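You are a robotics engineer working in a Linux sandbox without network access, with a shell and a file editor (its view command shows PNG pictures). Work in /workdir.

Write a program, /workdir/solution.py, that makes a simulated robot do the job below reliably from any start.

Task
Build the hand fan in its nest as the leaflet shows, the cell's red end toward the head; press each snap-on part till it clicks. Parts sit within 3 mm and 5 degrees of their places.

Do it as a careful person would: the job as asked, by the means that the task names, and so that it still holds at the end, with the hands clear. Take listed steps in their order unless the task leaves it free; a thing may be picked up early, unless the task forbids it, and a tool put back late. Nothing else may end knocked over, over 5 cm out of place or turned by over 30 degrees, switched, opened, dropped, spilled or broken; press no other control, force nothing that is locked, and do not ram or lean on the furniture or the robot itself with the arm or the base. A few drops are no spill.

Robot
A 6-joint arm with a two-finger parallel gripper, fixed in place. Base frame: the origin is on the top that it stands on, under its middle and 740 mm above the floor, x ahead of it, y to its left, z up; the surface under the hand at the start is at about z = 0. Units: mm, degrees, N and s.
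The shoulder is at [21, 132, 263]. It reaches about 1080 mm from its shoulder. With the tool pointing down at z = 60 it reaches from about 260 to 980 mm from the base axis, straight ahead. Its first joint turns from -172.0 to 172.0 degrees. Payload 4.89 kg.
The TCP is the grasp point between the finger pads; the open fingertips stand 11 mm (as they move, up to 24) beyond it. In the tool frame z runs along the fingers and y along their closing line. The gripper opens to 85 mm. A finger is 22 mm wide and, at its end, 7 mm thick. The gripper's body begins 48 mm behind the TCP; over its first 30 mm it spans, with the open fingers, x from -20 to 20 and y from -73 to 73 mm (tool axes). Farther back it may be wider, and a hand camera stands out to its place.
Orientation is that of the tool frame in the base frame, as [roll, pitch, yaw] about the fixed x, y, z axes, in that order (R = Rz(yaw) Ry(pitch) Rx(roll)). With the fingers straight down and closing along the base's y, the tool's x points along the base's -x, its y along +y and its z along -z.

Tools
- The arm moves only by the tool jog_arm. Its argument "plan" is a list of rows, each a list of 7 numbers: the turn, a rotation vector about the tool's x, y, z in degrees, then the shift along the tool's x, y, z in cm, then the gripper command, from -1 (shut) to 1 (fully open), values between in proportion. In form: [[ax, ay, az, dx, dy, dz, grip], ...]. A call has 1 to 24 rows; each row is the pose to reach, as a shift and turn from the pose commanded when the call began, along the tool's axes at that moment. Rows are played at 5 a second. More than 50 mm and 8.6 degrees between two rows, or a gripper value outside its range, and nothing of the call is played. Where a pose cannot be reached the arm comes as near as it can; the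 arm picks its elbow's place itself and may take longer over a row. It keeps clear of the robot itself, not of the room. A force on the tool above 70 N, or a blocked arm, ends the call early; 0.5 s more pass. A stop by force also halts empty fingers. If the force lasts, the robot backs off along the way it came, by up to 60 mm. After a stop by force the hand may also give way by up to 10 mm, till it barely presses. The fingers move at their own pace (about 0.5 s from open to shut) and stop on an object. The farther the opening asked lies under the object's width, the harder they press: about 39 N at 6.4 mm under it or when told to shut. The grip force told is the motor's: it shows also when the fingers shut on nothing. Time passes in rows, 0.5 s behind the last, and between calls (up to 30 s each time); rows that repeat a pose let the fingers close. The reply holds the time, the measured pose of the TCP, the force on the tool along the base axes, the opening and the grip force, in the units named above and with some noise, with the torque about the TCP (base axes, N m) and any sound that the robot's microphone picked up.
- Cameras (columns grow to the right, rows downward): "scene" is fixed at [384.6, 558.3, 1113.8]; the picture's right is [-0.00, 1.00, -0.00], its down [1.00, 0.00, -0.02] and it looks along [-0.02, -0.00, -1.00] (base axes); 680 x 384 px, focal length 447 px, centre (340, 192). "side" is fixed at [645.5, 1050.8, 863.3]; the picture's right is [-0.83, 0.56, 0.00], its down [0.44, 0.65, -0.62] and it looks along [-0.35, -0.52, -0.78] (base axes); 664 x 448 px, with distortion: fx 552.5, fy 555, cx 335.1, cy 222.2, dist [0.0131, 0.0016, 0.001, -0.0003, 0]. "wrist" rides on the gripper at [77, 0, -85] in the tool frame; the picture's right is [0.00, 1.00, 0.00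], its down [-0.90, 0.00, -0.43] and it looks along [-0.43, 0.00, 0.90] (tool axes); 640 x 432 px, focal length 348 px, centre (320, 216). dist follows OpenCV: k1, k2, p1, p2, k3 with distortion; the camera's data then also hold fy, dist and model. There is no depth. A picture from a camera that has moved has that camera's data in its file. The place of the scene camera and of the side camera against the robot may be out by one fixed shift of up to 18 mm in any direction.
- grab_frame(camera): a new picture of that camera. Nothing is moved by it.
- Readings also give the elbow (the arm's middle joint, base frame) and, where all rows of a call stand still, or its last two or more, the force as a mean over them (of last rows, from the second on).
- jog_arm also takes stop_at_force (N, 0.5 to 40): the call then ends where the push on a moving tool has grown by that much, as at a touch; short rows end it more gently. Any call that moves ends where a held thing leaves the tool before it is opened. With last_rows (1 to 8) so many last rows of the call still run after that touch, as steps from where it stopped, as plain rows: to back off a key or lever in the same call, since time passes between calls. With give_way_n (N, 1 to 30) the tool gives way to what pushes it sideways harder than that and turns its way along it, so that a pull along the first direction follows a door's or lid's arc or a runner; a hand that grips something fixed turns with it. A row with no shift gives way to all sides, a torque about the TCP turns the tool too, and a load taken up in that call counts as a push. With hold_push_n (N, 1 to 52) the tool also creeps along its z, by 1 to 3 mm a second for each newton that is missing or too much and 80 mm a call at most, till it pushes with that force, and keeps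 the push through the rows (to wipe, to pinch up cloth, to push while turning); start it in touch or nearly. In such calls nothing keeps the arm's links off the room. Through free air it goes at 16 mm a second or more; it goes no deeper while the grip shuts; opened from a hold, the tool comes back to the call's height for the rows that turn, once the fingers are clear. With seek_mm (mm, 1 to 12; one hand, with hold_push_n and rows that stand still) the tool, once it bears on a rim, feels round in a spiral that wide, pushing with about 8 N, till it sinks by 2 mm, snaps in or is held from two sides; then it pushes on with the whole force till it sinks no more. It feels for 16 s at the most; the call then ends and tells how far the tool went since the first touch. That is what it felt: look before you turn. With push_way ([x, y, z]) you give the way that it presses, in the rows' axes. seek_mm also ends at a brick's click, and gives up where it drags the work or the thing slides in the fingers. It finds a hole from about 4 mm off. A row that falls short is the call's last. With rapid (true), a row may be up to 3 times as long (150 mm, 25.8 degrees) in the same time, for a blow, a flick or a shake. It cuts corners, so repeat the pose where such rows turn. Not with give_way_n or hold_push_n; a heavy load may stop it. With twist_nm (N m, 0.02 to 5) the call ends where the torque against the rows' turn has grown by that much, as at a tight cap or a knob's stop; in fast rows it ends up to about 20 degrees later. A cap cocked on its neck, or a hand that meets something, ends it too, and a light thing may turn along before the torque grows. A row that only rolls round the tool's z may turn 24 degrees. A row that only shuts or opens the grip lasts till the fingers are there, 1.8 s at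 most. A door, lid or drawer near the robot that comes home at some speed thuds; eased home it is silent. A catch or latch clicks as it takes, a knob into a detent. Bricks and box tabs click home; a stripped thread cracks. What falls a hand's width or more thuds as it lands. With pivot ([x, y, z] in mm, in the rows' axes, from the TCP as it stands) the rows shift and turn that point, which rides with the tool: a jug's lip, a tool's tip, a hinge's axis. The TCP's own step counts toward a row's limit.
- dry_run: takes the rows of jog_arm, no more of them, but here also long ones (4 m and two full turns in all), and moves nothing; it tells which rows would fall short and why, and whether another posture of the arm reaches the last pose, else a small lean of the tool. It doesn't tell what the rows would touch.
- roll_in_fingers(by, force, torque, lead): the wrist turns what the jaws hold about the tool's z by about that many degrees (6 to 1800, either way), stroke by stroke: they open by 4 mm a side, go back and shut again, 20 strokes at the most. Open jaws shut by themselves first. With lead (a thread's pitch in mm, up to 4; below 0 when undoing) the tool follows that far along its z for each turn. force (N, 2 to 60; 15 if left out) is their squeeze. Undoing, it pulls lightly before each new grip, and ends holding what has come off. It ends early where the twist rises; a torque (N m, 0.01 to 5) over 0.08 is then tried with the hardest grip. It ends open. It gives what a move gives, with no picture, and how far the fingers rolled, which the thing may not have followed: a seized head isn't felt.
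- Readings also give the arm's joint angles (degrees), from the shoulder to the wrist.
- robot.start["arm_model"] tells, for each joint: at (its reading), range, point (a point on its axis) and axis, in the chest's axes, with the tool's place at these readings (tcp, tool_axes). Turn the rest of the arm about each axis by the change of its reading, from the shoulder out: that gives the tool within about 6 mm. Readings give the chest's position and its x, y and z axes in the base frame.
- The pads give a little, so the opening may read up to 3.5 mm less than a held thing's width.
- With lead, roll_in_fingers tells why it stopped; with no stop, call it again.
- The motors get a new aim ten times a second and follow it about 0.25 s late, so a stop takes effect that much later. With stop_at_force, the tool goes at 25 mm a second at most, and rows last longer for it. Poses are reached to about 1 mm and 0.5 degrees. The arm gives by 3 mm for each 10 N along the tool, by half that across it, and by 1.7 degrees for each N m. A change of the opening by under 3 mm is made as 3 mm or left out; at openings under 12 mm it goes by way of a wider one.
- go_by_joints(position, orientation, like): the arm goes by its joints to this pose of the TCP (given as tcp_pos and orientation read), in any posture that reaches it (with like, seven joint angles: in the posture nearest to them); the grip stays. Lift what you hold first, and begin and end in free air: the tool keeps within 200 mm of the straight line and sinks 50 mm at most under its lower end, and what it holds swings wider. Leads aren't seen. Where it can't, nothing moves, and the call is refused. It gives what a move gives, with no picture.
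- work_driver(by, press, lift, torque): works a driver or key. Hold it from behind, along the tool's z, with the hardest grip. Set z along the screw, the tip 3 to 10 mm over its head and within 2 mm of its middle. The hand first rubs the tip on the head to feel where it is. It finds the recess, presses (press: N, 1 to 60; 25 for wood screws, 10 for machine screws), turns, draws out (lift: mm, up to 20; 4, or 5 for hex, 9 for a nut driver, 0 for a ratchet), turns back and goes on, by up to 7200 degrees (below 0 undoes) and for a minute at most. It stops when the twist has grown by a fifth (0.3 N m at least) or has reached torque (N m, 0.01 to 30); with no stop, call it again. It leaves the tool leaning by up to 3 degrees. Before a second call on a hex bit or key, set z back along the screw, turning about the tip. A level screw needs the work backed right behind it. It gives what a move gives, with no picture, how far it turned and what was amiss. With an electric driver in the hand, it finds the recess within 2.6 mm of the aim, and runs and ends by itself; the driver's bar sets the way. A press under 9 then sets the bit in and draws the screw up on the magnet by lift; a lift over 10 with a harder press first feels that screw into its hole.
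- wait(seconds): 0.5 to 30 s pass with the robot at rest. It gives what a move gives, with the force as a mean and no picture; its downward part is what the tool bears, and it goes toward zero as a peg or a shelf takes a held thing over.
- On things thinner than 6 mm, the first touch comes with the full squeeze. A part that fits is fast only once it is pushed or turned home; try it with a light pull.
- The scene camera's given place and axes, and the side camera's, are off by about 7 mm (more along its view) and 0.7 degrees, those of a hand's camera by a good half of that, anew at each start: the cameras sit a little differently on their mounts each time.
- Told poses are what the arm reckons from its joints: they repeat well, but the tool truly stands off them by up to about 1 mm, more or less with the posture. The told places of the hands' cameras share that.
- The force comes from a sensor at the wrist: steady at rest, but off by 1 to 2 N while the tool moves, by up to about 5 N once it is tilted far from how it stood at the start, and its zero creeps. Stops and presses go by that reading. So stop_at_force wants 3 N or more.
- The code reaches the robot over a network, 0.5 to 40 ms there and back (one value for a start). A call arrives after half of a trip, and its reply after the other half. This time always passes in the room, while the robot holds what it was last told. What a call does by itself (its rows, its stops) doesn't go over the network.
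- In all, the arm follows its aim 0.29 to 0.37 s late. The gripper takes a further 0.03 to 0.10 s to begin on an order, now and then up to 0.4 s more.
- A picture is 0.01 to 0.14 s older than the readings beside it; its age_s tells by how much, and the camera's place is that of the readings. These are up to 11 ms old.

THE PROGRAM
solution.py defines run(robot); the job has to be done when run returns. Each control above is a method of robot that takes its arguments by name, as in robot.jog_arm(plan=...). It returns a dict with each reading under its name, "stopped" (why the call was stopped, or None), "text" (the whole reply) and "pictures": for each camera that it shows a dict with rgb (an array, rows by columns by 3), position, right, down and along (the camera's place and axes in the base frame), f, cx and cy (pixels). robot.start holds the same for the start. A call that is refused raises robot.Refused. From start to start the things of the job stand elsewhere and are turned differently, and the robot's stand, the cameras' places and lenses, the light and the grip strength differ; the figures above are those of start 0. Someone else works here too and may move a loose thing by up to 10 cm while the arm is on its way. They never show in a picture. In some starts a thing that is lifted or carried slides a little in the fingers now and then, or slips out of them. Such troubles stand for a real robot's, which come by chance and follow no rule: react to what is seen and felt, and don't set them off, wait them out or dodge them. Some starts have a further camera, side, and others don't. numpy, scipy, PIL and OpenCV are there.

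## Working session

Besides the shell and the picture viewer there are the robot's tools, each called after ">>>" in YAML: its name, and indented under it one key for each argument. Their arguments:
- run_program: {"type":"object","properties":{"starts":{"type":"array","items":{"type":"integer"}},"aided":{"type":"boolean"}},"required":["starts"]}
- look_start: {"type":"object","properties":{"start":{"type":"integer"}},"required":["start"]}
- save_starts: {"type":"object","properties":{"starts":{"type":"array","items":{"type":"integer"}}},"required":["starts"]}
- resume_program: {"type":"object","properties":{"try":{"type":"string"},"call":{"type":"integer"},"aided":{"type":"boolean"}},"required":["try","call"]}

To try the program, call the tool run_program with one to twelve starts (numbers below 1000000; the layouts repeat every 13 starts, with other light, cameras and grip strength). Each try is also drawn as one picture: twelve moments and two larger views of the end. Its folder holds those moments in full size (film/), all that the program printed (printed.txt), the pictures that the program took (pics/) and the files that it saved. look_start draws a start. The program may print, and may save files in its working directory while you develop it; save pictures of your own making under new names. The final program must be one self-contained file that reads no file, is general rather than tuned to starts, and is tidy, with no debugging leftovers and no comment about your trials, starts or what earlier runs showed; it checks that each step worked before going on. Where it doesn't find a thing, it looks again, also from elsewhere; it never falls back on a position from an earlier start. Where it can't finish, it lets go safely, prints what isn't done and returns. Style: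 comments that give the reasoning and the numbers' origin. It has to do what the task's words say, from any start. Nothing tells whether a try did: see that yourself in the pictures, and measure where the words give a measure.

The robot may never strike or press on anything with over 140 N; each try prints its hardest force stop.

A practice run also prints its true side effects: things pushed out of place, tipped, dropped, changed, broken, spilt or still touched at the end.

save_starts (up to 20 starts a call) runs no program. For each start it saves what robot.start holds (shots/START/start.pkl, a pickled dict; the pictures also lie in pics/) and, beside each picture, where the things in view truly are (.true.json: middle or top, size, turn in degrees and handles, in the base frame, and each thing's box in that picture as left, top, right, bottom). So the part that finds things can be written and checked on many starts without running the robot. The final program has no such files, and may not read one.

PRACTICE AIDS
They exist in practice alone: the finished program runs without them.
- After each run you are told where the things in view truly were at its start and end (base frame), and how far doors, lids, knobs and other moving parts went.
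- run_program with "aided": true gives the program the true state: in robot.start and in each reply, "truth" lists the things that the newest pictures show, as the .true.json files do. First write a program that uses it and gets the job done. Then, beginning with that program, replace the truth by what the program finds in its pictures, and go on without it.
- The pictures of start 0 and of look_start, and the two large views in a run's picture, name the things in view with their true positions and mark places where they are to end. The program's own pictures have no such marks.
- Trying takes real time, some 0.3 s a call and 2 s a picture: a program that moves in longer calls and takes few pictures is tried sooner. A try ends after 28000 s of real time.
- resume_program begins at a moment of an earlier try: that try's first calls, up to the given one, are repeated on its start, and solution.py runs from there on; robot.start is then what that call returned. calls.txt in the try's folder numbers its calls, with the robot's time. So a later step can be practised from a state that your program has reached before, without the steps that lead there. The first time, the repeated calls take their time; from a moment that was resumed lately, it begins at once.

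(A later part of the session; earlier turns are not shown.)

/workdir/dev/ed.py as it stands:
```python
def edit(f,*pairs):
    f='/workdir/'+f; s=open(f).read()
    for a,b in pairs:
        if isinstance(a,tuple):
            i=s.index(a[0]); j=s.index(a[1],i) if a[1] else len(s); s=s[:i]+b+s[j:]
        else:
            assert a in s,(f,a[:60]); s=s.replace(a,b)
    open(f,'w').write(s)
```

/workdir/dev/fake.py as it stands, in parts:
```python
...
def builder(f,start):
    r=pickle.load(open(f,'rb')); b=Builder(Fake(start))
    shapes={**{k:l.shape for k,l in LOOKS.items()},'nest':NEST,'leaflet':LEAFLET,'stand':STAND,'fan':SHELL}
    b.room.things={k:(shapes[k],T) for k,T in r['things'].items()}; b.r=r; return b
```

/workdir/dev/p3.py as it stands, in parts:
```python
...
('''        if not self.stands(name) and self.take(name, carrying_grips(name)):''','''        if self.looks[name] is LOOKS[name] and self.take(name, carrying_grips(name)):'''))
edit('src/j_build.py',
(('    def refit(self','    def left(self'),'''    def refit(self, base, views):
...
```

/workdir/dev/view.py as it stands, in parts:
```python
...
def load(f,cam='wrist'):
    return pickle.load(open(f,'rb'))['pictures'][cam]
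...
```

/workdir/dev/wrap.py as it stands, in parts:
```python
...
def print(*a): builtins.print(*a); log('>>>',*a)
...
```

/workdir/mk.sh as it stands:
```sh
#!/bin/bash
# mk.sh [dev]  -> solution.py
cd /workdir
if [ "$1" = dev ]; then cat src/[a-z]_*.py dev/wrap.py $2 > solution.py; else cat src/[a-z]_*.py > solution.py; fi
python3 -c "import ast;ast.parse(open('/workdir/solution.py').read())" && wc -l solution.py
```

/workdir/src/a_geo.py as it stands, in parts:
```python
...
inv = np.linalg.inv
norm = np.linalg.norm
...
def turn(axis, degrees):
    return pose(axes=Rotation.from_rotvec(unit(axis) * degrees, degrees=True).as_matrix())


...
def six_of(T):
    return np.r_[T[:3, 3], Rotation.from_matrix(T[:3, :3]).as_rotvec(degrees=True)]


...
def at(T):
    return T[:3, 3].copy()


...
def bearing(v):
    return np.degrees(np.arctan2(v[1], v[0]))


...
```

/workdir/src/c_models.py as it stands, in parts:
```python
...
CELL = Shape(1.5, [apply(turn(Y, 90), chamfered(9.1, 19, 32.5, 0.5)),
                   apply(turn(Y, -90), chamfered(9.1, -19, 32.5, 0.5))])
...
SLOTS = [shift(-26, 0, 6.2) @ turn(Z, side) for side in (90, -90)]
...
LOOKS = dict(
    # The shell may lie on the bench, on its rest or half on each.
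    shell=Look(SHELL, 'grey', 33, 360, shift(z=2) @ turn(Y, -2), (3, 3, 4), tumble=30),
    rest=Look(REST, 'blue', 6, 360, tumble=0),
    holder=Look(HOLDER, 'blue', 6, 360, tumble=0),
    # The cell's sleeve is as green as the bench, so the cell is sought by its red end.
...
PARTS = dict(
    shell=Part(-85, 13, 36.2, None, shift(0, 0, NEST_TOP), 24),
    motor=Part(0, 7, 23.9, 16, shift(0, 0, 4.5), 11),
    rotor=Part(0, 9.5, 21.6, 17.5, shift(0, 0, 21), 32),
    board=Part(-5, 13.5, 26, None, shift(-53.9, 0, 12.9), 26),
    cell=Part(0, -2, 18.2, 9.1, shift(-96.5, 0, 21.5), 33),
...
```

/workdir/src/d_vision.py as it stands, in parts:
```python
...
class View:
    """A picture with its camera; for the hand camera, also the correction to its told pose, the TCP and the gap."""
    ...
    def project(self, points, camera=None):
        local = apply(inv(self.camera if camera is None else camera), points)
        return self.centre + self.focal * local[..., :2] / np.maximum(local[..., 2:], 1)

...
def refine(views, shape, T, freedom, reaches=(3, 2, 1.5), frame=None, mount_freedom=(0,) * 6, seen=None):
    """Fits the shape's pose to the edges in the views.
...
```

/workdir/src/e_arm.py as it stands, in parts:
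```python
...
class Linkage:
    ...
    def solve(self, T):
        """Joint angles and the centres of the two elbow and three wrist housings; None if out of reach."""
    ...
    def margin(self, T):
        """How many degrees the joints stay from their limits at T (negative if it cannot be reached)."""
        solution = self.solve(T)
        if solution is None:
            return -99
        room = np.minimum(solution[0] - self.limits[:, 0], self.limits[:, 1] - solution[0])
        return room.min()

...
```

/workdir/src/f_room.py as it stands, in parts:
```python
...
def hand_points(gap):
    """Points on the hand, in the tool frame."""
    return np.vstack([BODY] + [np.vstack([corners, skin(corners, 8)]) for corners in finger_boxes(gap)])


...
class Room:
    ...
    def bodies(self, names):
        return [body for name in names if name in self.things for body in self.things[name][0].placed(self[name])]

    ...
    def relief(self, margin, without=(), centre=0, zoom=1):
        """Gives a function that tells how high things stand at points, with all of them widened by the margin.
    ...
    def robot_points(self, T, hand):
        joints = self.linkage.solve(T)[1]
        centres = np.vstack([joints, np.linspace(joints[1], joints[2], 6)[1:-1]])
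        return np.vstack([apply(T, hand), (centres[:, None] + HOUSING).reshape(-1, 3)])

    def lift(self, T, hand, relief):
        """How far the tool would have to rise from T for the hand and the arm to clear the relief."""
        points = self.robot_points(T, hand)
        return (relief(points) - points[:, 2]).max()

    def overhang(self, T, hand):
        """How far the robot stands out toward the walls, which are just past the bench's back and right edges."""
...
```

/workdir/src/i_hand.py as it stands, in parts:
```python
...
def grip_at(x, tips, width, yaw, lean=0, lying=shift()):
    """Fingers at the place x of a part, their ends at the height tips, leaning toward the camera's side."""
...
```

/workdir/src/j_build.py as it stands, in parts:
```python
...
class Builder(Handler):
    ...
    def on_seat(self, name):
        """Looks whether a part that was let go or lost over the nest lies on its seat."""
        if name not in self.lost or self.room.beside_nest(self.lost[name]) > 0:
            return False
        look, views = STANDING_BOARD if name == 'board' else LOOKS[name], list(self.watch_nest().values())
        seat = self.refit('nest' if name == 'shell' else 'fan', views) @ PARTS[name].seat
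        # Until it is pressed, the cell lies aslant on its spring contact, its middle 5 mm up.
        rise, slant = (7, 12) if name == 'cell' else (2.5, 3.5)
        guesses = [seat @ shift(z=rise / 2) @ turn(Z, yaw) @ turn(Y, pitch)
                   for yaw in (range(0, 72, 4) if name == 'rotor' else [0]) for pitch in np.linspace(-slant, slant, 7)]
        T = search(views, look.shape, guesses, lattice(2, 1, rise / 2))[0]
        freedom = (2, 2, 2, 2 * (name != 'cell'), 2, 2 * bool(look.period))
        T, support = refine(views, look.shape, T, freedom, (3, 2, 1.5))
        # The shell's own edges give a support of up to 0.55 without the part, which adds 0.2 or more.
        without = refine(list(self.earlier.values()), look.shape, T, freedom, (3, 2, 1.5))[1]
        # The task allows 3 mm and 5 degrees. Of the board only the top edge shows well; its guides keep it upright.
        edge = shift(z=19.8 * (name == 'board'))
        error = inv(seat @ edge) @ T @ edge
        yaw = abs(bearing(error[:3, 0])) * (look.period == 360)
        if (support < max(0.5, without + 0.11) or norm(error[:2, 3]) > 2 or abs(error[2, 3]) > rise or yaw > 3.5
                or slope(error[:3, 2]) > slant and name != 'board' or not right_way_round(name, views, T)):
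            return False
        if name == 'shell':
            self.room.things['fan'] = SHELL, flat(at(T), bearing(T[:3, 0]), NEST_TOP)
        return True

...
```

```bash
cd /workdir && for s in 120 121 122 123 124 125; do grep -E "^==|^mount" runs/050_start$s/log.txt | tail -2; done; sed -n '/== cell/,/== cover/p' runs/050_start124/log.txt | cut -c1-220; ls runs/050_start124 | grep -E "cell|cover" | grep jpg
```

```text
== cap call 712 t 1012.4 MB 360
mount [ 0.73  0.48 -4.76  0.18  0.24 -0.02] time 1074.3 cpu 150 pictures 138 calls 758
== cap call 773 t 982.3 MB 360
mount [ 0.32 -1.33  1.32  0.12 -0.28  0.09] time 1032.8 cpu 58 pictures 121 calls 819
== cap call 625 t 868.6 MB 391
mount [ 0.72 -0.67 -5.26  0.48 -0.04 -0.1 ] time 921.0 cpu 59 pictures 117 calls 670
== cap call 575 t 797.4 MB 363
mount [-0.07  2.94  2.41 -0.17  0.04 -0.06] time 877.0 cpu 69 pictures 111 calls 635
== cap call 785 t 1011.8 MB 383
mount [4.37 1.2  4.35 0.35 0.27 0.22] time 1054.0 cpu 65 pictures 132 calls 826
== cap call 646 t 855.0 MB 356
mount [ 0.37 -1.02 -4.78 -0.47 -0.04 -0.12] time 899.0 cpu 101 pictures 124 calls 687
== cell call 330 t 457.8 MB 383
   fit sight CELL ['065'] [222.6  789.69  15.4 ] yaw -176.7 tilt [0. 0.] moved [0.02 0.31 0.1  0.   0.   0.21] sup 0.84 tint 0.53
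   fit sight CELL ['066'] [222.11 789.65  15.48] yaw -176.9 tilt [0. 0.] moved [ 0.49  0.01  0.08  0.    0.   -0.26] sup 0.81 tint 0.43
  take cell True lean 0 w 18 gap 18.0 call 338
   fit in_hand CELL ['067'] [166.13 550.91  53.5 ] yaw 179.9 tilt [-0.06 -0.19] moved [-0.29 -0.11 -0.07 -0.05  0.01 -0.15] sup 0.79 
   fit refit FAN ['067'] [ 69.6  550.18  12.31] yaw -179.9 tilt [-0.    0.07] moved [ 0.3  -0.02  0.11 -0.    0.07  0.06] sup 0.92 
  press 6.9(0.0,-0.1) 6.4(-0.0,-0.2)F4,0,1  gap 18.0
   fit refit FAN ['068', '069', '070', '071'] [ 69.81 550.25  12.45] yaw -179.9 tilt [ 0.01 -0.08] moved [-0.21 -0.07  0.25  0.01 -0.08 -0.01] sup 0.73 
   fit on_seat CELL ['068', '069', '070', '071'] [166.82 550.33  40.76] yaw 180.0 tilt [ 0.  -0.2] moved [ 0.49  0.15  0.56 -0.   -0.2  -0.13] sup 0.78 
   before 0.31
  FALLEN cell ['072', '073', '074', '075'] at [166.8 550.2  40.9] tilt 180 sup 0.73 true None None 4s
  take cell False False gap 85.2 call 378
   dry would fall short: row 13 (row 13: the arm would meet the robot's body; short by 39.0 mm and 1.0 degrees; no clear posture reaches the last pose from h
   dry would fall short: row 13 (row 13: the arm would meet the robot's body; short by 39.0 mm and 1.0 degrees; no clear posture reaches the last pose from h
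   dry would fall short: row 15 (row 15: the arm would meet the robot's body; short by 39.0 mm and 1.0 degrees; no clear posture reaches the last pose from h
   fit sight CELL ['076'] [167.76 550.65  41.08] yaw 180.0 tilt [-179.79    0.  ] moved [-0.99  0.47 -0.15  0.21 -0.71 -0.06] sup 0.89 
   fit sight CELL ['077'] [167.71 550.78  40.38] yaw -179.6 tilt [-179.95    0.  ] moved [ 0.06  0.13  0.7  -0.16  0.48 -0.47] sup 0.82 
  take cell True lean 59 w 18 gap 18.0 call 390
  put aside [319.71 573.32  76.2 ]
  FALLEN cell ['081', '082', '083', '084'] at [331.5 574.8  11. ] tilt 0 sup 0.96 true None None 4s
   fit sight CELL ['085'] [332.14 573.82   9.3 ] yaw -43.9 tilt [0. 0.] moved [ 1.11 -0.29  0.1   0.    0.   -0.03] sup 0.89 tint 0.51
   fit sight CELL ['086'] [332.2  573.87   9.42] yaw -43.5 tilt [0. 0.] moved [0.01 0.08 0.13 0.   0.   0.38] sup 0.77 tint 0.42
  take cell True lean 0 w 18 gap 18.4 call 429
   fit in_hand CELL ['087'] [166.68 550.96  53.17] yaw -179.9 tilt [-0.24  0.06] moved [-0.3   0.01 -0.06 -0.05 -0.01  0.18] sup 0.76 
   fit refit FAN ['087'] [ 69.65 550.22  12.09] yaw 179.9 tilt [0.   0.03] moved [ 0.16  0.03 -0.11  0.    0.03 -0.25] sup 0.92 
  press 7.3(-0.1,0.2) 7.0(-0.1,0.2)F3,-0,0 6.0(-0.1,-0.0)F5,0,1  gap 18.4
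   fit refit FAN ['088', '089', '090', '091'] [ 69.79 550.21  12.5 ] yaw 179.8 tilt [-0.01 -0.08] moved [-0.14  0.01  0.3  -0.01 -0.08 -0.08] sup 0.72 
   fit on_seat CELL ['088', '089', '090', '091'] [166.74 549.51  40.25] yaw 179.7 tilt [ 0.   -0.16] moved [ 0.55  0.37  0.05 -0.   -0.16 -0.07] sup 0.72 
   before 0.31
  on seat cell
  push_home
  press 4.5(0.5,-0.3)F3,-1,0 4.3(0.3,0.1)F8,2,-0 2.8(0.4,-0.3)F6,-0,-0 0.1(0.3,0.3)F3,-0,-0 -0.4(0.2,-0.3)F8,0,1 CLICK gap 0.0
   fit refit FAN ['092', '093', '094', '095'] [ 69.81 550.2   12.64] yaw 179.8 tilt [-0.01 -0.05] moved [-0.02  0.01  0.44 -0.01 -0.05 -0.04] sup 0.68 
== cover call 483 t 679.4 MB 383
065_take_cell.jpg
066_take_cell.jpg
067_aim_cell.jpg
068_on_seat_cell.jpg
069_on_seat_cell.jpg
070_on_seat_cell.jpg
071_on_seat_cell.jpg
072_in_nest_cell.jpg
073_in_nest_cell.jpg
074_in_nest_cell.jpg
075_in_nest_cell.jpg
076_take_cell.jpg
077_take_cell.jpg
081_on_bench_cell.jpg
082_on_bench_cell.jpg
083_on_bench_cell.jpg
084_on_bench_cell.jpg
085_take_cell.jpg
086_take_cell.jpg
087_aim_cell.jpg
088_on_seat_cell.jpg
089_on_seat_cell.jpg
090_on_seat_cell.jpg
091_on_seat_cell.jpg
092_install_cell.jpg
093_install_cell.jpg
094_install_cell.jpg
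095_install_cell.jpg
096_take_cover.jpg
097_take_cover.jpg
098_aim_cover.jpg
099_install_cover.jpg
100_install_cover.jpg
101_install_cover.jpg
102_install_cover.jpg
```

```bash
cd /workdir && cat dev/mj.py; python3 dev/mj.py 2 0.6 runs/050_start124/092*.jpg runs/050_start124/093*.jpg runs/050_start124/094*.jpg runs/050_start124/095*.jpg
```

```text
import sys,cv2,numpy as np,glob
# usage: mj.py cols scale files... -> dev/m1.png
cols=int(sys.argv[1]); sc=float(sys.argv[2]); ims=[]
for f in sys.argv[3:]:
    if f.endswith('pkl'):
        import pickle; im=cv2.resize(pickle.load(open(f,'rb'))['pictures']['wrist']['rgb'][:,:,::-1],None,fx=2,fy=2)
    else: im=cv2.imread(f)
    im=cv2.resize(im,None,fx=sc/2,fy=sc/2,interpolation=cv2.INTER_AREA); cv2.putText(im,f.split('/')[-1][:-4],(5,15),0,.5,(0,255,255)); ims.append(im)
while len(ims)%cols: ims.append(np.zeros_like(ims[0]))
cv2.imwrite('/workdir/dev/m1.png',np.vstack([np.hstack(ims[i:i+cols]) for i in range(0,len(ims),cols)]))
```

View /workdir/dev/m1.png

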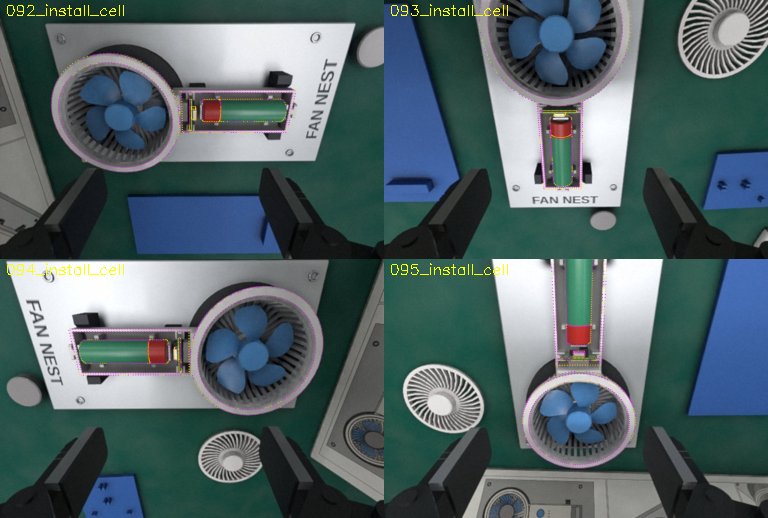

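```bash
cd /workdir && cat dev/fake.py | head -30; cat > dev/t41.py <<'EOF'
exec(open('/workdir/dev/fake.py').read())
import glob
def LV(f):
    r=pickle.load(open(f,'rb')); return View(r['pictures']['wrist'],r['mount'],at(r['tcp']),r['finger_gap']),r
vs=[LV(f) for f in sorted(glob.glob('/workdir/runs/050_start124/09[2-5]*.pkl'))]
F=vs[0][1]['things']['fan']; views=[v for v,_ in vs]
seat=F@PARTS['cell'].seat
for yaw in (-8,-4,0,4,8):
    T,s=refine(views,CELL,seat@turn(Z,yaw),(2,2,2,0,6,6),(5,3,2,1.5))
    print(yaw,six_of(inv(seat)@T).round(1),round(s,2))
EOF
python3 dev/t41.py
```

```text
exec(open('/workdir/dev/dv.py').read())
class Fake:
    class Refused(Exception): pass
    def __init__(s,start): s.start=pickle.load(open(f'/workdir/shots/{start}/start.pkl','rb'))
    def dry_run(s,plan): return dict(text='')
def builder(f,start):
    r=pickle.load(open(f,'rb')); b=Builder(Fake(start))
    shapes={**{k:l.shape for k,l in LOOKS.items()},'nest':NEST,'leaflet':LEAFLET,'stand':STAND,'fan':SHELL}
    b.room.things={k:(shapes[k],T) for k,T in r['things'].items()}; b.r=r; return b
-8 [-0.3 -0.1  1.5  0.   0.2 -5.4] 0.35
-4 [-0.3  0.4  1.8 -0.  -0.5 -0.1] 0.7
0 [-0.3  0.4  1.7 -0.  -0.4  0. ] 0.69
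4 [-0.3  0.4  1.7  0.  -0.4  0.1] 0.69
8 [-0.3 -0.2  1.4 -0.   0.1  6. ] 0.32
```

```bash
cd /workdir && cat > /tmp/e.py <<'EOF'
exec(open('/workdir/dev/ed.py').read())
edit('src/j_build.py',("        # Until it is pressed, the cell lies aslant on its spring contact, its middle 5 mm up.\n        rise, slant = (7, 12)","        # Until it is pressed, the cell lies on its contacts, aslant or level, its middle 5 to 7 mm up.\n        rise, slant = (8.5, 12)"))
EOF
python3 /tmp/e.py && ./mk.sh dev
```

```text
1972 solution.py
```

>>> run_program:
  starts: [126,127,128,129,130,131]

```text
start 126: the program ran to its end; ended at 295 s after 207 calls; force stops 0; side effects: none; picture: runs/051_start126/film.png
truly, at the start (base frame, mm): rear shell middle [621.0, -167.0, 27.0], turned 42.0 degrees; circuit board middle [483.0, -133.0, 3.0], turned -119.0 degrees; fan motor middle [873.0, -167.0, 12.0], turned -1.0 degrees; small rotor middle [964.0, -357.0, 8.0], turned -58.0 degrees; battery cell middle [291.0, -286.0, 15.0], turned 177.0 degrees; handle cover middle [311.0, -201.0, 10.0], turned -78.0 degrees; speed knob middle [398.0, -339.0, 5.0], turned -147.0 degrees; tail loop middle [799.0, -206.0, 12.0], turned 56.0 degrees; front guard middle [389.0, -413.0, 7.0], turned 175.0 degrees; hub cap middle [390.0, 14.0, 5.0], turned 21.0 degrees; shell rest middle [659.0, -249.0, 8.0], turned -173.0 degrees
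truly, at the end (base frame, mm): rear shell middle [499.0, -332.0, 33.0], turned -180.0 degrees; circuit board middle [483.0, -133.0, 3.0], turned -119.0 degrees; fan motor middle [499.0, -379.0, 29.0], turned 88.0 degrees; small rotor middle [498.0, -379.0, 41.0], turned 26.0 degrees; battery cell middle [291.0, -286.0, 15.0], turned 177.0 degrees; handle cover middle [311.0, -201.0, 10.0], turned -78.0 degrees; speed knob middle [398.0, -339.0, 5.0], turned -147.0 degrees; tail loop middle [799.0, -206.0, 12.0], turned 56.0 degrees; front guard middle [389.0, -413.0, 7.0], turned 175.0 degrees; hub cap middle [390.0, 14.0, 5.0], turned 21.0 degrees; cell holder middle [313.0, -287.0, 7.0], turned 177.0 degrees; hand fan leaflet middle [488.0, -576.0, 133.0], turned 179.0 degrees; shell rest middle [659.0, -249.0, 8.0], turned -173.0 degrees
Stopped: there is no room to stand the board in the holder. Not fitted: board, cell, cover, knob, tail, guard, cap.

start 127: the program ran to its end; ended at 1084 s after 748 calls; force stops 0; side effects: none; picture: runs/051_start127/film.png
truly, at the start (base frame, mm): rear shell middle [429.0, -58.0, 28.0], turned -26.0 degrees; circuit board middle [776.0, -136.0, 3.0], turned 116.0 degrees; fan motor middle [336.0, -273.0, 12.0], turned 51.0 degrees; small rotor middle [215.0, 66.0, 8.0], turned 111.0 degrees; battery cell middle [718.0, -108.0, 15.0], turned -6.0 degrees; handle cover middle [686.0, 54.0, 10.0], turned 123.0 degrees; speed knob middle [703.0, -12.0, 5.0], turned 36.0 degrees; tail loop middle [296.0, -131.0, 12.0], turned -95.0 degrees; front guard middle [674.0, -292.0, 6.0], turned -83.0 degrees; hub cap middle [866.0, -123.0, 5.0], turned -49.0 degrees; shell rest middle [380.0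, -49.0, 8.0], turned 0.0 degrees; cell holder middle [695.0, -105.0, 7.0], turned -6.0 degrees; hand fan leaflet middle [530.0, 235.0, 133.0], turned 1.0 degrees
truly, at the end (base frame, mm): rear shell middle [550.0, -18.0, 33.0], turned 0.0 degrees; circuit board middle [549.0, -26.0, 35.0], turned 0.0 degrees; fan motor middle [550.0, 30.0, 29.0], turned -39.0 degrees; small rotor middle [550.0, 31.0, 41.0], turned -15.0 degrees; battery cell middle [550.0, -67.0, 34.0], turned 0.0 degrees; handle cover middle [550.0, -61.0, 45.0], turned 0.0 degrees; speed knob middle [550.0, -41.0, 54.0], turned -70.0 degrees; tail loop middle [550.0, -117.0, 35.0], turned 0.0 degrees; front guard middle [550.0, 30.0, 57.0], turned -174.0 degrees; hub cap middle [550.0, 30.0, 60.0], turned -140.0 degrees; shell rest middle [380.0, -49.0, 8.0], turned 0.0 degrees; cell holder middle [695.0, -106.0, 7.0], turned -6.0 degrees; hand fan leaflet middle [530.0, 235.0, 133.0], turned 1.0 degrees
board: the board is no longer where it was seen
board: the board is no longer where it was seen
The fan is built.

start 128: the program ran to its end; ended at 1306 s after 881 calls; force stops 0; side effects: none; picture: runs/051_start128/film.png
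truly, at the start (base frame, mm): rear shell middle [586.0, -128.0, 22.0], turned -10.0 degrees; circuit board middle [84.0, -228.0, 3.0], turned -89.0 degrees; fan motor middle [797.0, -166.0, 12.0], turned 121.0 degrees; small rotor middle [797.0, -242.0, 8.0], turned 7.0 degrees; battery cell middle [325.0, -191.0, 15.0], turned 172.0 degrees; handle cover middle [245.0, -220.0, 10.0], turned 1.0 degrees; speed knob middle [412.0, -390.0, 5.0], turned 144.0 degrees; tail loop middle [752.0, -110.0, 12.0], turned 149.0 degrees; front guard middle [301.0, -361.0, 7.0], turned -124.0 degrees; hub cap middle [173.0, -328.0, 5.0], turned 143.0 degrees; cell holder middle [347.0, -194.0, 7.0], turned 172.0 degrees
truly, at the end (base frame, mm): rear shell middle [499.0, -332.0, 33.0], turned -180.0 degrees; circuit board middle [499.0, -323.0, 35.0], turned -180.0 degrees; fan motor middle [499.0, -379.0, 29.0], turned -149.0 degrees; small rotor middle [498.0, -379.0, 41.0], turned 94.0 degrees; battery cell middle [498.0, -282.0, 33.0], turned 0.0 degrees; handle cover middle [499.0, -289.0, 45.0], turned -180.0 degrees; speed knob middle [499.0, -309.0, 54.0], turned -126.0 degrees; tail loop middle [498.0, -232.0, 36.0], turned -180.0 degrees; front guard middle [499.0, -379.0, 57.0], turned -34.0 degrees; hub cap middle [499.0, -379.0, 60.0], turned -127.0 degrees; cell holder middle [350.0, -193.0, 7.0], turned 172.0 degrees; shell rest middle [669.0, -300.0, 8.0], turned -180.0 degrees; hand fan leaflet middle [565.0, -561.0, 133.0], turned -175.0 degrees
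shell: the shell has slid in the fingers
shell: the shell has slid in the fingers
board: the board is no longer where it was seen
board: stopped in row 23: the held thing left the tool; the commanded pose is now the measured one
cell: stopped in row 9: the held thing left the tool; the commanded pose is now the measured one
The fan is built.

start 129: the program ran to its end; ended at 947 s after 683 calls; force stops 0; side effects: none; picture: runs/051_start129/film.png
truly, at the start (base frame, mm): rear shell middle [378.0, -368.0, 18.0], turned -74.0 degrees; circuit board middle [753.0, -229.0, 3.0], turned 160.0 degrees; fan motor middle [405.0, 45.0, 12.0], turned 123.0 degrees; small rotor middle [254.0, 110.0, 8.0], turned 128.0 degrees; battery cell middle [657.0, -352.0, 15.0], turned -32.0 degrees; handle cover middle [573.0, -470.0, 10.0], turned -18.0 degrees; speed knob middle [878.0, -423.0, 5.0], turned -33.0 degrees; tail loop middle [207.0, -65.0, 12.0], turned -151.0 degrees; front guard middle [787.0, -516.0, 6.0], turned -164.0 degrees; hub cap middle [497.0, -528.0, 5.0], turned -147.0 degrees; shell rest middle [446.0, -91.0, 8.0], turned -45.0 degrees; cell holder middle [638.0, -340.0, 7.0], turned -32.0 degrees; hand fan leaflet middle [796.0, -23.0, 133.0], turned -47.0 degrees
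truly, at the end (base frame, mm): rear shell middle [589.0, -189.0, 33.0], turned -45.0 degrees; circuit board middle [582.0, -195.0, 35.0], turned -45.0 degrees; fan motor middle [622.0, -155.0, 29.0], turned -36.0 degrees; small rotor middle [622.0, -154.0, 41.0], turned 13.0 degrees; battery cell middle [554.0, -224.0, 34.0], turned -45.0 degrees; handle cover middle [558.0, -219.0, 45.0], turned -45.0 degrees; speed knob middle [572.0, -205.0, 54.0], turned -168.0 degrees; tail loop middle [518.0, -259.0, 35.0], turned -45.0 degrees; front guard middle [622.0, -155.0, 57.0], turned 61.0 degrees; hub cap middle [622.0, -155.0, 60.0], turned 78.0 degrees; cell holder middle [637.0, -341.0, 7.0], turned -32.0 degrees; shell rest middle [446.0, -91.0, 8.0], turned -45.0 degrees; hand fan leaflet middle [796.0, -23.0, 133.0], turned -47.0 degrees
motor: the motor is no longer where it was seen
board: the board lies the other way round
The fan is built.

start 130: the program ran to its end; ended at 1288 s after 908 calls; force stops 0; side effects: none; picture: runs/051_start130/film.png
truly, at the start (base frame, mm): rear shell middle [218.0, 358.0, 24.0], turned -29.0 degrees; circuit board middle [423.0, 613.0, 3.0], turned 177.0 degrees; fan motor middle [415.0, 485.0, 12.0], turned 98.0 degrees; small rotor middle [395.0, 196.0, 8.0], turned 158.0 degrees; battery cell middle [304.0, 720.0, 15.0], turned 99.0 degrees; handle cover middle [198.0, 677.0, 10.0], turned 91.0 degrees; speed knob middle [217.0, 937.0, 5.0], turned 101.0 degrees; tail loop middle [326.0, 49.0, 12.0], turned 68.0 degrees; front guard middle [77.0, 749.0, 7.0], turned 120.0 degrees; hub cap middle [204.0, 764.0, 5.0], turned 63.0 degrees; hand fan leaflet middle [-29.0, 456.0,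 133.0], turned 82.0 degrees
truly, at the end (base frame, mm): rear shell middle [217.0, 500.0, 33.0], turned 90.0 degrees; circuit board middle [226.0, 500.0, 35.0], turned 90.0 degrees; fan motor middle [170.0, 500.0, 29.0], turned 98.0 degrees; small rotor middle [169.0, 500.0, 41.0], turned 118.0 degrees; battery cell middle [267.0, 500.0, 34.0], turned 90.0 degrees; handle cover middle [261.0, 500.0, 45.0], turned 90.0 degrees; speed knob middle [241.0, 500.0, 54.0], turned 100.0 degrees; tail loop middle [317.0, 500.0, 36.0], turned 89.0 degrees; front guard middle [170.0, 500.0, 57.0], turned 123.0 degrees; hub cap middle [170.0, 500.0, 60.0], turned 49.0 degrees; shell rest middle [249.0, 330.0, 8.0], turned 90.0 degrees; hand fan leaflet middle [-29.0, 456.0, 133.0], turned 82.0 degrees; cell holder middle [308.0, 697.0, 7.0], turned 99.0 degrees
board: the board lies the other way round
board: stopped in row 18: the held thing left the tool; the commanded pose is now the measured one
tail: the tail has slid in the fingers
cap: stopped in row 12: the held thing left the tool; the commanded pose is now the measured one
cap: stopped in row 16: the held thing left the tool; the commanded pose is now the measured one
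The fan is built.

start 131: the program ran to its end; ended at 1439 s after 919 calls; force stops 0; side effects: none; picture: runs/051_start131/film.png
truly, at the start (base frame, mm): rear shell middle [405.0, -42.0, 23.0], turned -69.0 degrees; circuit board middle [777.0, -448.0, 3.0], turned 113.0 degrees; fan motor middle [352.0, 98.0, 12.0], turned -170.0 degrees; small rotor middle [198.0, 54.0, 8.0], turned 135.0 degrees; battery cell middle [653.0, -418.0, 15.0], turned -57.0 degrees; handle cover middle [681.0, -296.0, 10.0], turned -121.0 degrees; speed knob middle [839.0, -423.0, 5.0], turned -144.0 degrees; tail loop middle [380.0, -298.0, 12.0], turned -138.0 degrees; front guard middle [425.0, -411.0, 6.0], turned 59.0 degrees; hub cap middle [747.0, -210.0, 5.0], turned -102.0 degrees; shell rest middle [404.0, -108.0, 8.0], turned -15.0 degrees; cell holder middle [641.0, -399.0, 7.0], turned -57.0 degrees
truly, at the end (base frame, mm): rear shell middle [588.0, -189.0, 34.0], turned -44.0 degrees; circuit board middle [777.0, -448.0, 3.0], turned 113.0 degrees; fan motor middle [641.0, -171.0, 29.0], turned 28.0 degrees; small rotor middle [198.0, 54.0, 8.0], turned 135.0 degrees; battery cell middle [653.0, -418.0, 15.0], turned -57.0 degrees; handle cover middle [681.0, -296.0, 10.0], turned -121.0 degrees; speed knob middle [839.0, -423.0, 5.0], turned -144.0 degrees; tail loop middle [380.0, -298.0, 12.0], turned -138.0 degrees; front guard middle [425.0, -411.0, 6.0], turned 59.0 degrees; hub cap middle [747.0, -210.0, 5.0], turned -102.0 degrees; shell rest middle [404.0, -108.0, 8.0], turned -15.0 degrees; cell holder middle [641.0, -399.0, 7.0], turned -57.0 degrees; hand fan leaflet middle [787.0, 7.0, 133.0], turned -46.0 degrees
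motor: the motor has slid in the fingers
motor: the hand cannot get at the motor
motor: the hand cannot get at the motor
motor: the hand cannot get at the motor
motor: the hand cannot get at the motor
motor: the hand cannot get at the motor
motor: the hand cannot get at the motor
motor: the hand cannot get at the motor
motor: the hand cannot get at the motor
motor: the hand cannot get at the motor
motor: the hand cannot get at the motor
motor: the hand cannot get at the motor
motor: the hand cannot get at the motor
motor: the hand cannot get at the motor
motor: the hand cannot get at the motor
motor: the hand cannot get at the motor
motor: the hand cannot get at the motor
motor: the hand cannot get at the motor
motor: the hand cannot get at the motor
motor: the hand cannot get at the motor
motor: the hand cannot get at the motor
motor: the hand cannot get at the motor
motor: the hand cannot get at the motor
motor: the hand cannot get at the motor
motor: the hand cannot get at the motor
motor: the hand cannot get at the motor
motor: the hand cannot get at the motor
motor: the hand cannot get at the motor
motor: the hand cannot get at the motor
Stopped: the motor could not be fitted. Not fitted: motor, rotor, board, cell, cover, knob, tail, guard, cap.
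```

```bash
cd /workdir; tail -12 runs/051_start126/log.txt | cut -c1-200; echo; sed -n '/== motor/,$p' runs/051_start131/log.txt | cut -c1-220 | head -40; ls runs | grep -E "start(9|22|113|100|35)$"; python3 dev/mj.py 2 0.6 $(ls runs/051_start128/*install_cell.jpg)
```

```text
  take rotor True lean 20 w 22 gap 21.6 call 149
  put aside [827.28 -92.58  73.1 ]
   fit sight ROTOR ['033'] [831.82 -92.52   0.05] yaw 27.5 tilt [0. 0.] moved [ 1.58 -0.29  0.05  0.    0.    3.5 ] sup 0.95 tint 0.75
   fit sight ROTOR ['034'] [832.01 -92.71   0.07] yaw 27.5 tilt [0. 0.] moved [ 0.08 -0.26  0.02  0.    0.   -0.01] sup 0.96 tint 0.74
  take rotor True lean 0 w 22 gap 22.1 call 163
   fit in_hand ROTOR ['035'] [ 497.24 -379.09   52.21] yaw 93.1 tilt [ 0.01 -0.28] moved [ 0.13  0.16  0.04  0.03 -0.31  0.03] sup 0.89 
   fit refit FAN ['035'] [ 497.7  -379.81   12.17] yaw -90.3 tilt [-0.01 -0.  ] moved [-0.15 -0.09 -0.03 -0.01 -0.   -0.03] sup 0.84 
  press 1.4(0.2,-0.0) 1.4(0.2,0.1)F5,-1,-1 1.3(0.2,0.2)F10,-2,-2 1.3(0.2,-0.0)F12,-2,1 1.2(0.1,-0.0)F17,-2,-1 .. 1.1(0.0,0.1)F26,-2,-3 1.1(0.0,0.2)F29,-3,-3 0.0(-0.3,0.0)F31,-3,-1 CLICK gap 22.1
   fit refit FAN ['036', '037', '038', '039'] [ 497.83 -380.     11.97] yaw -90.4 tilt [0.03 0.11] moved [ 0.19  0.13 -0.23  0.03  0.11 -0.1 ] sup 0.85 
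== board call 204 t 289.4 MB 348
>>> Stopped: there is no room to stand the board in the holder. Not fitted: board, cell, cover, knob, tail, guard, cap.
mount [ 1.97 -1.37 -0.22 -0.12 -0.13  0.17] time 294.9 cpu 31 pictures 40 calls 207

== motor call 96 t 145.1 MB 356
   fit sight MOTOR ['025'] [351.79  98.16   0.15] yaw 0.0 tilt [0. 0.] moved [ 0.62 -0.44  0.04  0.    0.    0.  ] sup 0.88 tint 0.78
   fit sight MOTOR ['026'] [351.6   98.18   0.24] yaw 0.0 tilt [0. 0.] moved [-0.19  0.02  0.09  0.    0.    0.  ] sup 0.69 tint 0.70
  take motor True lean 0 w 24 gap 23.5 call 105
   fit in_hand MOTOR ['027'] [ 621.8  -155.84   32.03] yaw -135.2 tilt [-0.01  0.62] moved [ 0.17 -0.09 -0.01  0.02  0.43 -0.12] sup 0.35 
>>> motor: the motor has slid in the fingers
   #111 STOP stopped in row 2: the held thing left the tool; the commanded pose is now the measured one HEARD None F [-1.4, 0.0, -0.5] gap 14.0 tcp [622.0, -155.4, 93.5]
  put aside [523.4  -83.93  59.2 ]
  FALLEN motor ['031', '032', '033', '034'] at [ 639.2 -168.    31.4] tilt 58 sup 0.59 true None None 4s
  take motor False False gap 85.3 call 138
  take motor False False gap 85.3 call 138
>>> motor: the hand cannot get at the motor
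   fit refit SHELL ['035', '036', '037', '038'] [ 621.28 -154.25   12.43] yaw 45.6 tilt [0.59 0.11] moved [0.01 1.33 0.23 0.59 0.11 0.46] sup 0.70 
   fit on_seat MOTOR ['035', '036', '037', '038'] [ 620.01 -155.45   17.04] yaw 45.6 tilt [-0.43 -2.07] moved [-0.33  0.05  0.11 -0.43  1.43  0.  ] sup 0.29 
   before 0.32
  FALLEN motor ['039', '040', '041', '042'] at [ 639.4 -168.1   31.2] tilt 58 sup 0.59 true None None 4s
  FALLEN motor ['046', '047', '048'] at [ 0.  0. 12.] tilt 0 sup 0.00 true None None 0s
  take motor False False gap 85.3 call 183
  take motor False False gap 85.3 call 183
>>> motor: the hand cannot get at the motor
   fit refit SHELL ['049', '050', '051', '052'] [ 621.32 -154.2    12.16] yaw 45.5 tilt [0.59 0.01] moved [ 0.06  0.   -0.04  0.59  0.01 -0.07] sup 0.70 
   fit on_seat MOTOR ['049', '050', '051', '052'] [ 619.8  -155.38   16.76] yaw 45.5 tilt [ 0.34 -0.8 ] moved [-0.49  0.25 -0.17  0.34  1.53 -0.  ] sup 0.32 
   before 0.30
  FALLEN motor ['053', '054', '055', '056'] at [ 639.7 -168.    30.5] tilt 124 sup 0.66 true None None 4s
  take motor False False gap 85.3 call 209
  take motor False False gap 85.3 call 209
>>> motor: the hand cannot get at the motor
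   fit refit SHELL ['057', '058', '059', '060'] [ 621.28 -154.17   12.38] yaw 45.6 tilt [0.54 0.09] moved [-0.    0.05  0.18  0.54  0.09  0.04] sup 0.70 
   fit on_seat MOTOR ['057', '058', '059', '060'] [ 619.81 -155.42   16.82] yaw 45.6 tilt [-0.06 -1.69] moved [-0.51  0.16 -0.1  -0.06  1.81  0.  ] sup 0.29 
   before 0.30
  FALLEN motor ['061', '062', '063', '064'] at [ 639.5 -168.    30.8] tilt 123 sup 0.68 true None None 4s
  take motor False False gap 85.3 call 234
  take motor False False gap 85.3 call 234
>>> motor: the hand cannot get at the motor
   fit refit SHELL ['065', '066', '067', '068'] [ 621.19 -154.19   12.24] yaw 45.6 tilt [0.63 0.12] moved [-0.07  0.05  0.04  0.63  0.12  0.04] sup 0.70 
   fit on_seat MOTOR ['065', '066', '067', '068'] [ 620.64 -153.67   15.38] yaw 45.6 tilt [-1.66 -0.44] moved [-0.07 -0.65 -1.57 -1.66  0.73 -0.  ] sup 0.35 
   before 0.30
  FALLEN motor ['069', '070', '071', '072'] at [ 639.6 -168.    30.7] tilt 124 sup 0.68 true None None 4s
  take motor False False gap 85.3 call 259
  take motor False False gap 85.3 call 259
028_start22
```

View /workdir/dev/m1.png

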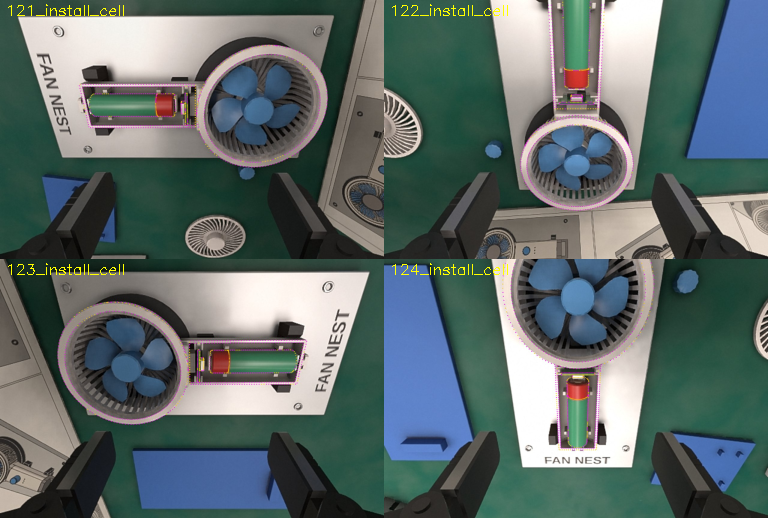

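```bash
cd /workdir && cat > dev/crop.py <<'EOF'
import sys,cv2,numpy as np,pickle,glob
exec(open('/workdir/dev/fake.py').read())
# crop.py run x,y,z halfmm files...
run=sys.argv[1]; P=np.array(eval(sys.argv[2]),float); half=float(sys.argv[3]); ims=[]
for n in sys.argv[4:]:
    f=glob.glob(f'/workdir/runs/{run}/{n}_*.pkl')[0]; r=pickle.load(open(f,'rb'))
    v=View(r['pictures']['wrist'],r['mount'],at(r['tcp']),r['finger_gap']); u=v.project(P); s=half*v.focal[0]/norm(P-at(v.camera))
    g=f[:-3]+'jpg'
    import os
    im=cv2.imread(g) if os.path.exists(g) else cv2.resize(r['pictures']['wrist']['rgb'][:,:,::-1],None,fx=2,fy=2,interpolation=cv2.INTER_CUBIC)
    c=cv2.getRectSubPix(im,(int(4*s),int(4*s)),tuple(map(float,2*u))); c=cv2.resize(c,(300,300),interpolation=cv2.INTER_CUBIC); cv2.putText(c,n,(5,15),0,.5,(0,255,255)); ims.append(c)
while len(ims)%4 and len(ims)>4: ims.append(np.zeros_like(ims[0]))
cv2.imwrite('/workdir/dev/m1.png',np.vstack([np.hstack(ims[i:i+4]) for i in range(0,len(ims),4)]))
EOF
python3 dev/crop.py 051_start131 "(625,-158,35)" 55 027 031 032 033 034 061 062 063; grep -n "dry\|take\|STOP" runs/051_start131/log.txt | sed -n 1,12p | cut -c1-200; sed -n 104,116p runs/051_start131/calls.txt | cut -c1-150
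```

```text
9:  take shell True lean 7 w 36 gap 32.1 call 51
21:  take motor True lean 0 w 24 gap 23.5 call 105
24:   #111 STOP stopped in row 2: the held thing left the tool; the commanded pose is now the measured one HEARD None F [-1.4, 0.0, -0.5] gap 14.0 tcp [622.0, -155.4, 93.5]
27:  take motor False False gap 85.3 call 138
28:  take motor False False gap 85.3 call 138
35:  take motor False False gap 85.3 call 183
36:  take motor False False gap 85.3 call 183
42:  take motor False False gap 85.3 call 209
43:  take motor False False gap 85.3 call 209
49:  take motor False False gap 85.3 call 234
50:  take motor False False gap 85.3 call 234
56:  take motor False False gap 85.3 call 259
104 160.9 s jog_arm
105 161.8 s jog_arm
106 161.9 s dry_run
107 167.3 s jog_arm
108 172.8 s jog_arm
109 178.3 s jog_arm
110 178.3 s grab_frame
111 179.4 s jog_arm
112 179.7 s dry_run
113 183.2 s jog_arm
114 187.9 s jog_arm
115 188.9 s jog_arm
116 190.2 s jog_arm
```

View /workdir/dev/m1.png

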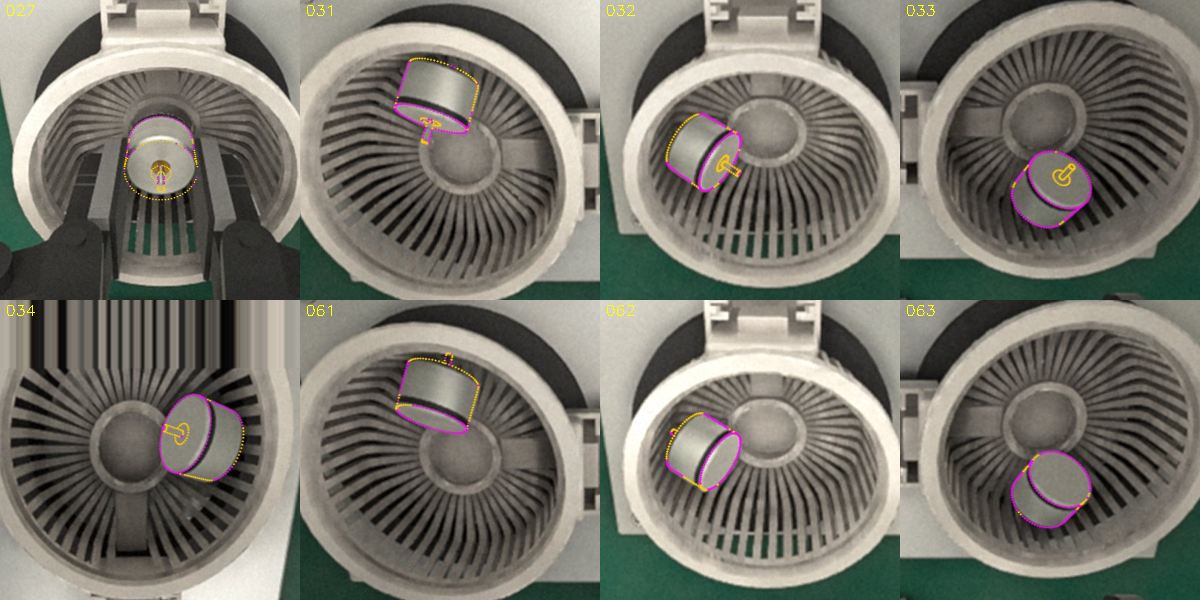

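```bash
cd /workdir && cat > dev/t42.py <<'EOF'
exec(open('/workdir/dev/fake.py').read())
import glob
b=builder(glob.glob('/workdir/runs/051_start126/040*.pkl')[0],9)
b.room.things={k:v for k,v in b.room.things.items()}
H=b.room['holder']; print('holder',at(H),bearing(H[:3,0]), list(b.room.things))
for lean in (50,45,40,35,30):
    g=grip_at(8,.4,26,0,lean,LOOKS['board'].lying)
    for k,s in enumerate(SLOTS):
        W=H@s@g.tool; hand=hand_points(33); rel=b.room.relief(2,['board','holder','nest','cell'])
        sol=b.arm.linkage.solve(W)
        print(lean,k,'tool z',W[:3,2].round(2),'margin %.0f'%b.arm.linkage.margin(W),sol and sol[0].round(),sol and b.room.lift(W,hand,rel).round(1),b.room.overhang(W,hand))
        if sol:
            P=b.room.robot_points(W,hand); d=rel(P)-P[:,2]; i=d.argmax(); print('    worst',P[i].round(),i<len(hand),[n for n in b.room.things if min(norm((c-P[i])[:,:2],axis=1).min() for c in b.room.bodies([n]))<30])
EOF
python3 dev/t42.py
```

```text
holder [ 312.97 -287.26    0.01] 176.3098114324395 ['stand', 'nest', 'leaflet', 'rest', 'holder', 'cell', 'knob', 'guard', 'cover', 'cap', 'tail', 'board', 'fan']
50 0 tool z [ 0.05  0.7  -0.71] margin 48 [-75.  36. 112. 105.  77.  14.] -9.7 0
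    worst [ 322. -300.   10.] True ['holder', 'cell']
50 1 tool z [-0.05 -0.7  -0.71] margin 11 [ -44.   53.  149.  235.  122. -140.] -0.0 0
    worst [ 148. -107.  105.] False []
45 0 tool z [ 0.05  0.76 -0.65] margin 52 [-75.  39. 108.  99.  76.  12.] -8.3 0
    worst [ 322. -298.    8.] True ['holder', 'cell']
45 1 tool z [-0.05 -0.76 -0.65] margin 13 [ -42.   59.  147.  242.  127. -141.] 22.4 0
    worst [ 153. -101.   82.] False []
40 0 tool z [ 0.05  0.81 -0.58] margin 55 [-76.  42. 105.  94.  76.  11.] 22.7 0
    worst [ 325. -542.   86.] False []
40 1 tool z [-0.05 -0.81 -0.58] margin 15 [ -40.   64.  145.  248.  131. -141.] 46.2 0
    worst [ 151. -124.   59.] False []
35 0 tool z [ 0.06  0.86 -0.51] margin 58 [-76.  45. 102.  88.  75.   9.] 53.9 0
    worst [ 307. -550.   67.] False []
35 1 tool z [-0.06 -0.86 -0.51] margin 18 [ -38.   68.  142.  254.  136. -143.] 22.6 0
    worst [ 149. -120.   82.] False []
30 0 tool z [ 0.06  0.9  -0.43] margin 61 [-77.  48.  99.  83.  75.   8.] 85.6 0
    worst [ 306. -560.   47.] False []
30 1 tool z [-0.06 -0.9  -0.43] margin 14 [ -36.   72.  139.  259.  140. -146.] 42.8 0
    worst [ 226. -118.  -43.] False []
```

View /workdir/runs/051_start126/pics/000_scene.png

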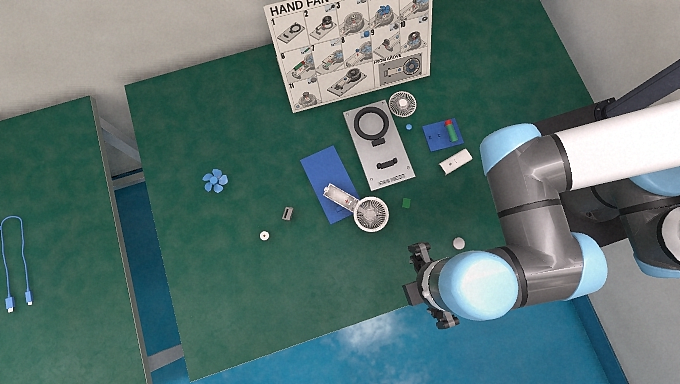

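```bash
cd /workdir && ls -d runs/028_* | tr '\n' ' '; ls runs/028_start22 | grep -v -E "jpg|[0-9]{3}_"; cat > dev/t43.py <<'EOF'
exec(open('/workdir/dev/fake.py').read())
import glob
L={}
for f in sorted(glob.glob('/workdir/runs/0[2-5]*_start*/state_shell.pk'))+sorted(glob.glob('/workdir/runs/028*/final.pkl')):
    n=int(f.split('start')[1].split('/')[0])%13; r=pickle.load(open(f,'rb'))
    if n not in L and 'holder' in r['things'] and 'leaflet' in r['things']: L[n]=f
if __name__=='__main__':
  for n in sorted(L):
    t=pickle.load(open(L[n],'rb'))['things']; N=t['nest']; d=lambda k:(at(inv(N)@t[k])[:2].round(),round(bearing((inv(N)@t[k])[:3,0])))
    print(n,at(N)[:2].round(),round(bearing(N[:3,0])),'holder',*d('holder'),'leaflet',*d('leaflet'),'rest',*d('rest'))
EOF
python3 dev/t43.py
```

```text
runs/028_start13 runs/028_start14 runs/028_start15 runs/028_start16 runs/028_start17 runs/028_start18 runs/028_start19 runs/028_start20 runs/028_start21 runs/028_start22 runs/028_start23 runs/028_start24 calls.txt
film.png
final.pkl
printed.txt
solution.py
0 [169. 500.] 180 holder [-138. -197.] -81 leaflet [105.  55.] -8 rest [-79. 170.] 0
1 [ 622. -155.] 45 holder [-161. -184.] -102 leaflet [137.  -5.] -1 rest [-120.  188.] -151
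2 [118. 500.] 180 holder [-159. -160.] -90 leaflet [87. 54.] -6 rest [-79. 169.] 0
3 [ 380. -500.] 0 holder [-202. -156.] -104 leaflet [86. 56.] 6 rest [-80. 171.] -180
4 [169. 550.] 180 holder [-178. -162.] -83 leaflet [129.  10.] -1 rest [-80. 154.] 6
5 [120. 550.] 180 holder [-169. -187.] -82 leaflet [123.  73.] 1 rest [-82. 199.] 4
6 [170. 550.] 180 holder [-207. -162.] -125 leaflet [108.   2.] -2 rest [-79. 170.] 0
7 [ 69. 550.] -180 holder [-156. -216.] -87 leaflet [109.  71.] -3 rest [-79. 170.] 0
8 [ 169. -450.] -180 holder [-163. -182.] -120 leaflet [ 65. 140.] -1 rest [-80. 171.] 0
9 [ 498. -380.] -90 holder [ -91. -186.] -93 leaflet [103. -14.] -2 rest [-132.  161.] 7
10 [550.  30.] 90 holder [-135. -146.] -96 leaflet [111.  25.] 1 rest [-79. 170.] 0
11 [ 498. -380.] -90 holder [-186. -152.] -98 leaflet [88. 62.] 5 rest [-79. 170.] 0
12 [ 622. -156.] 45 holder [-118. -142.] -77 leaflet [122. -32.] -2 rest [-79. 170.] 0
```

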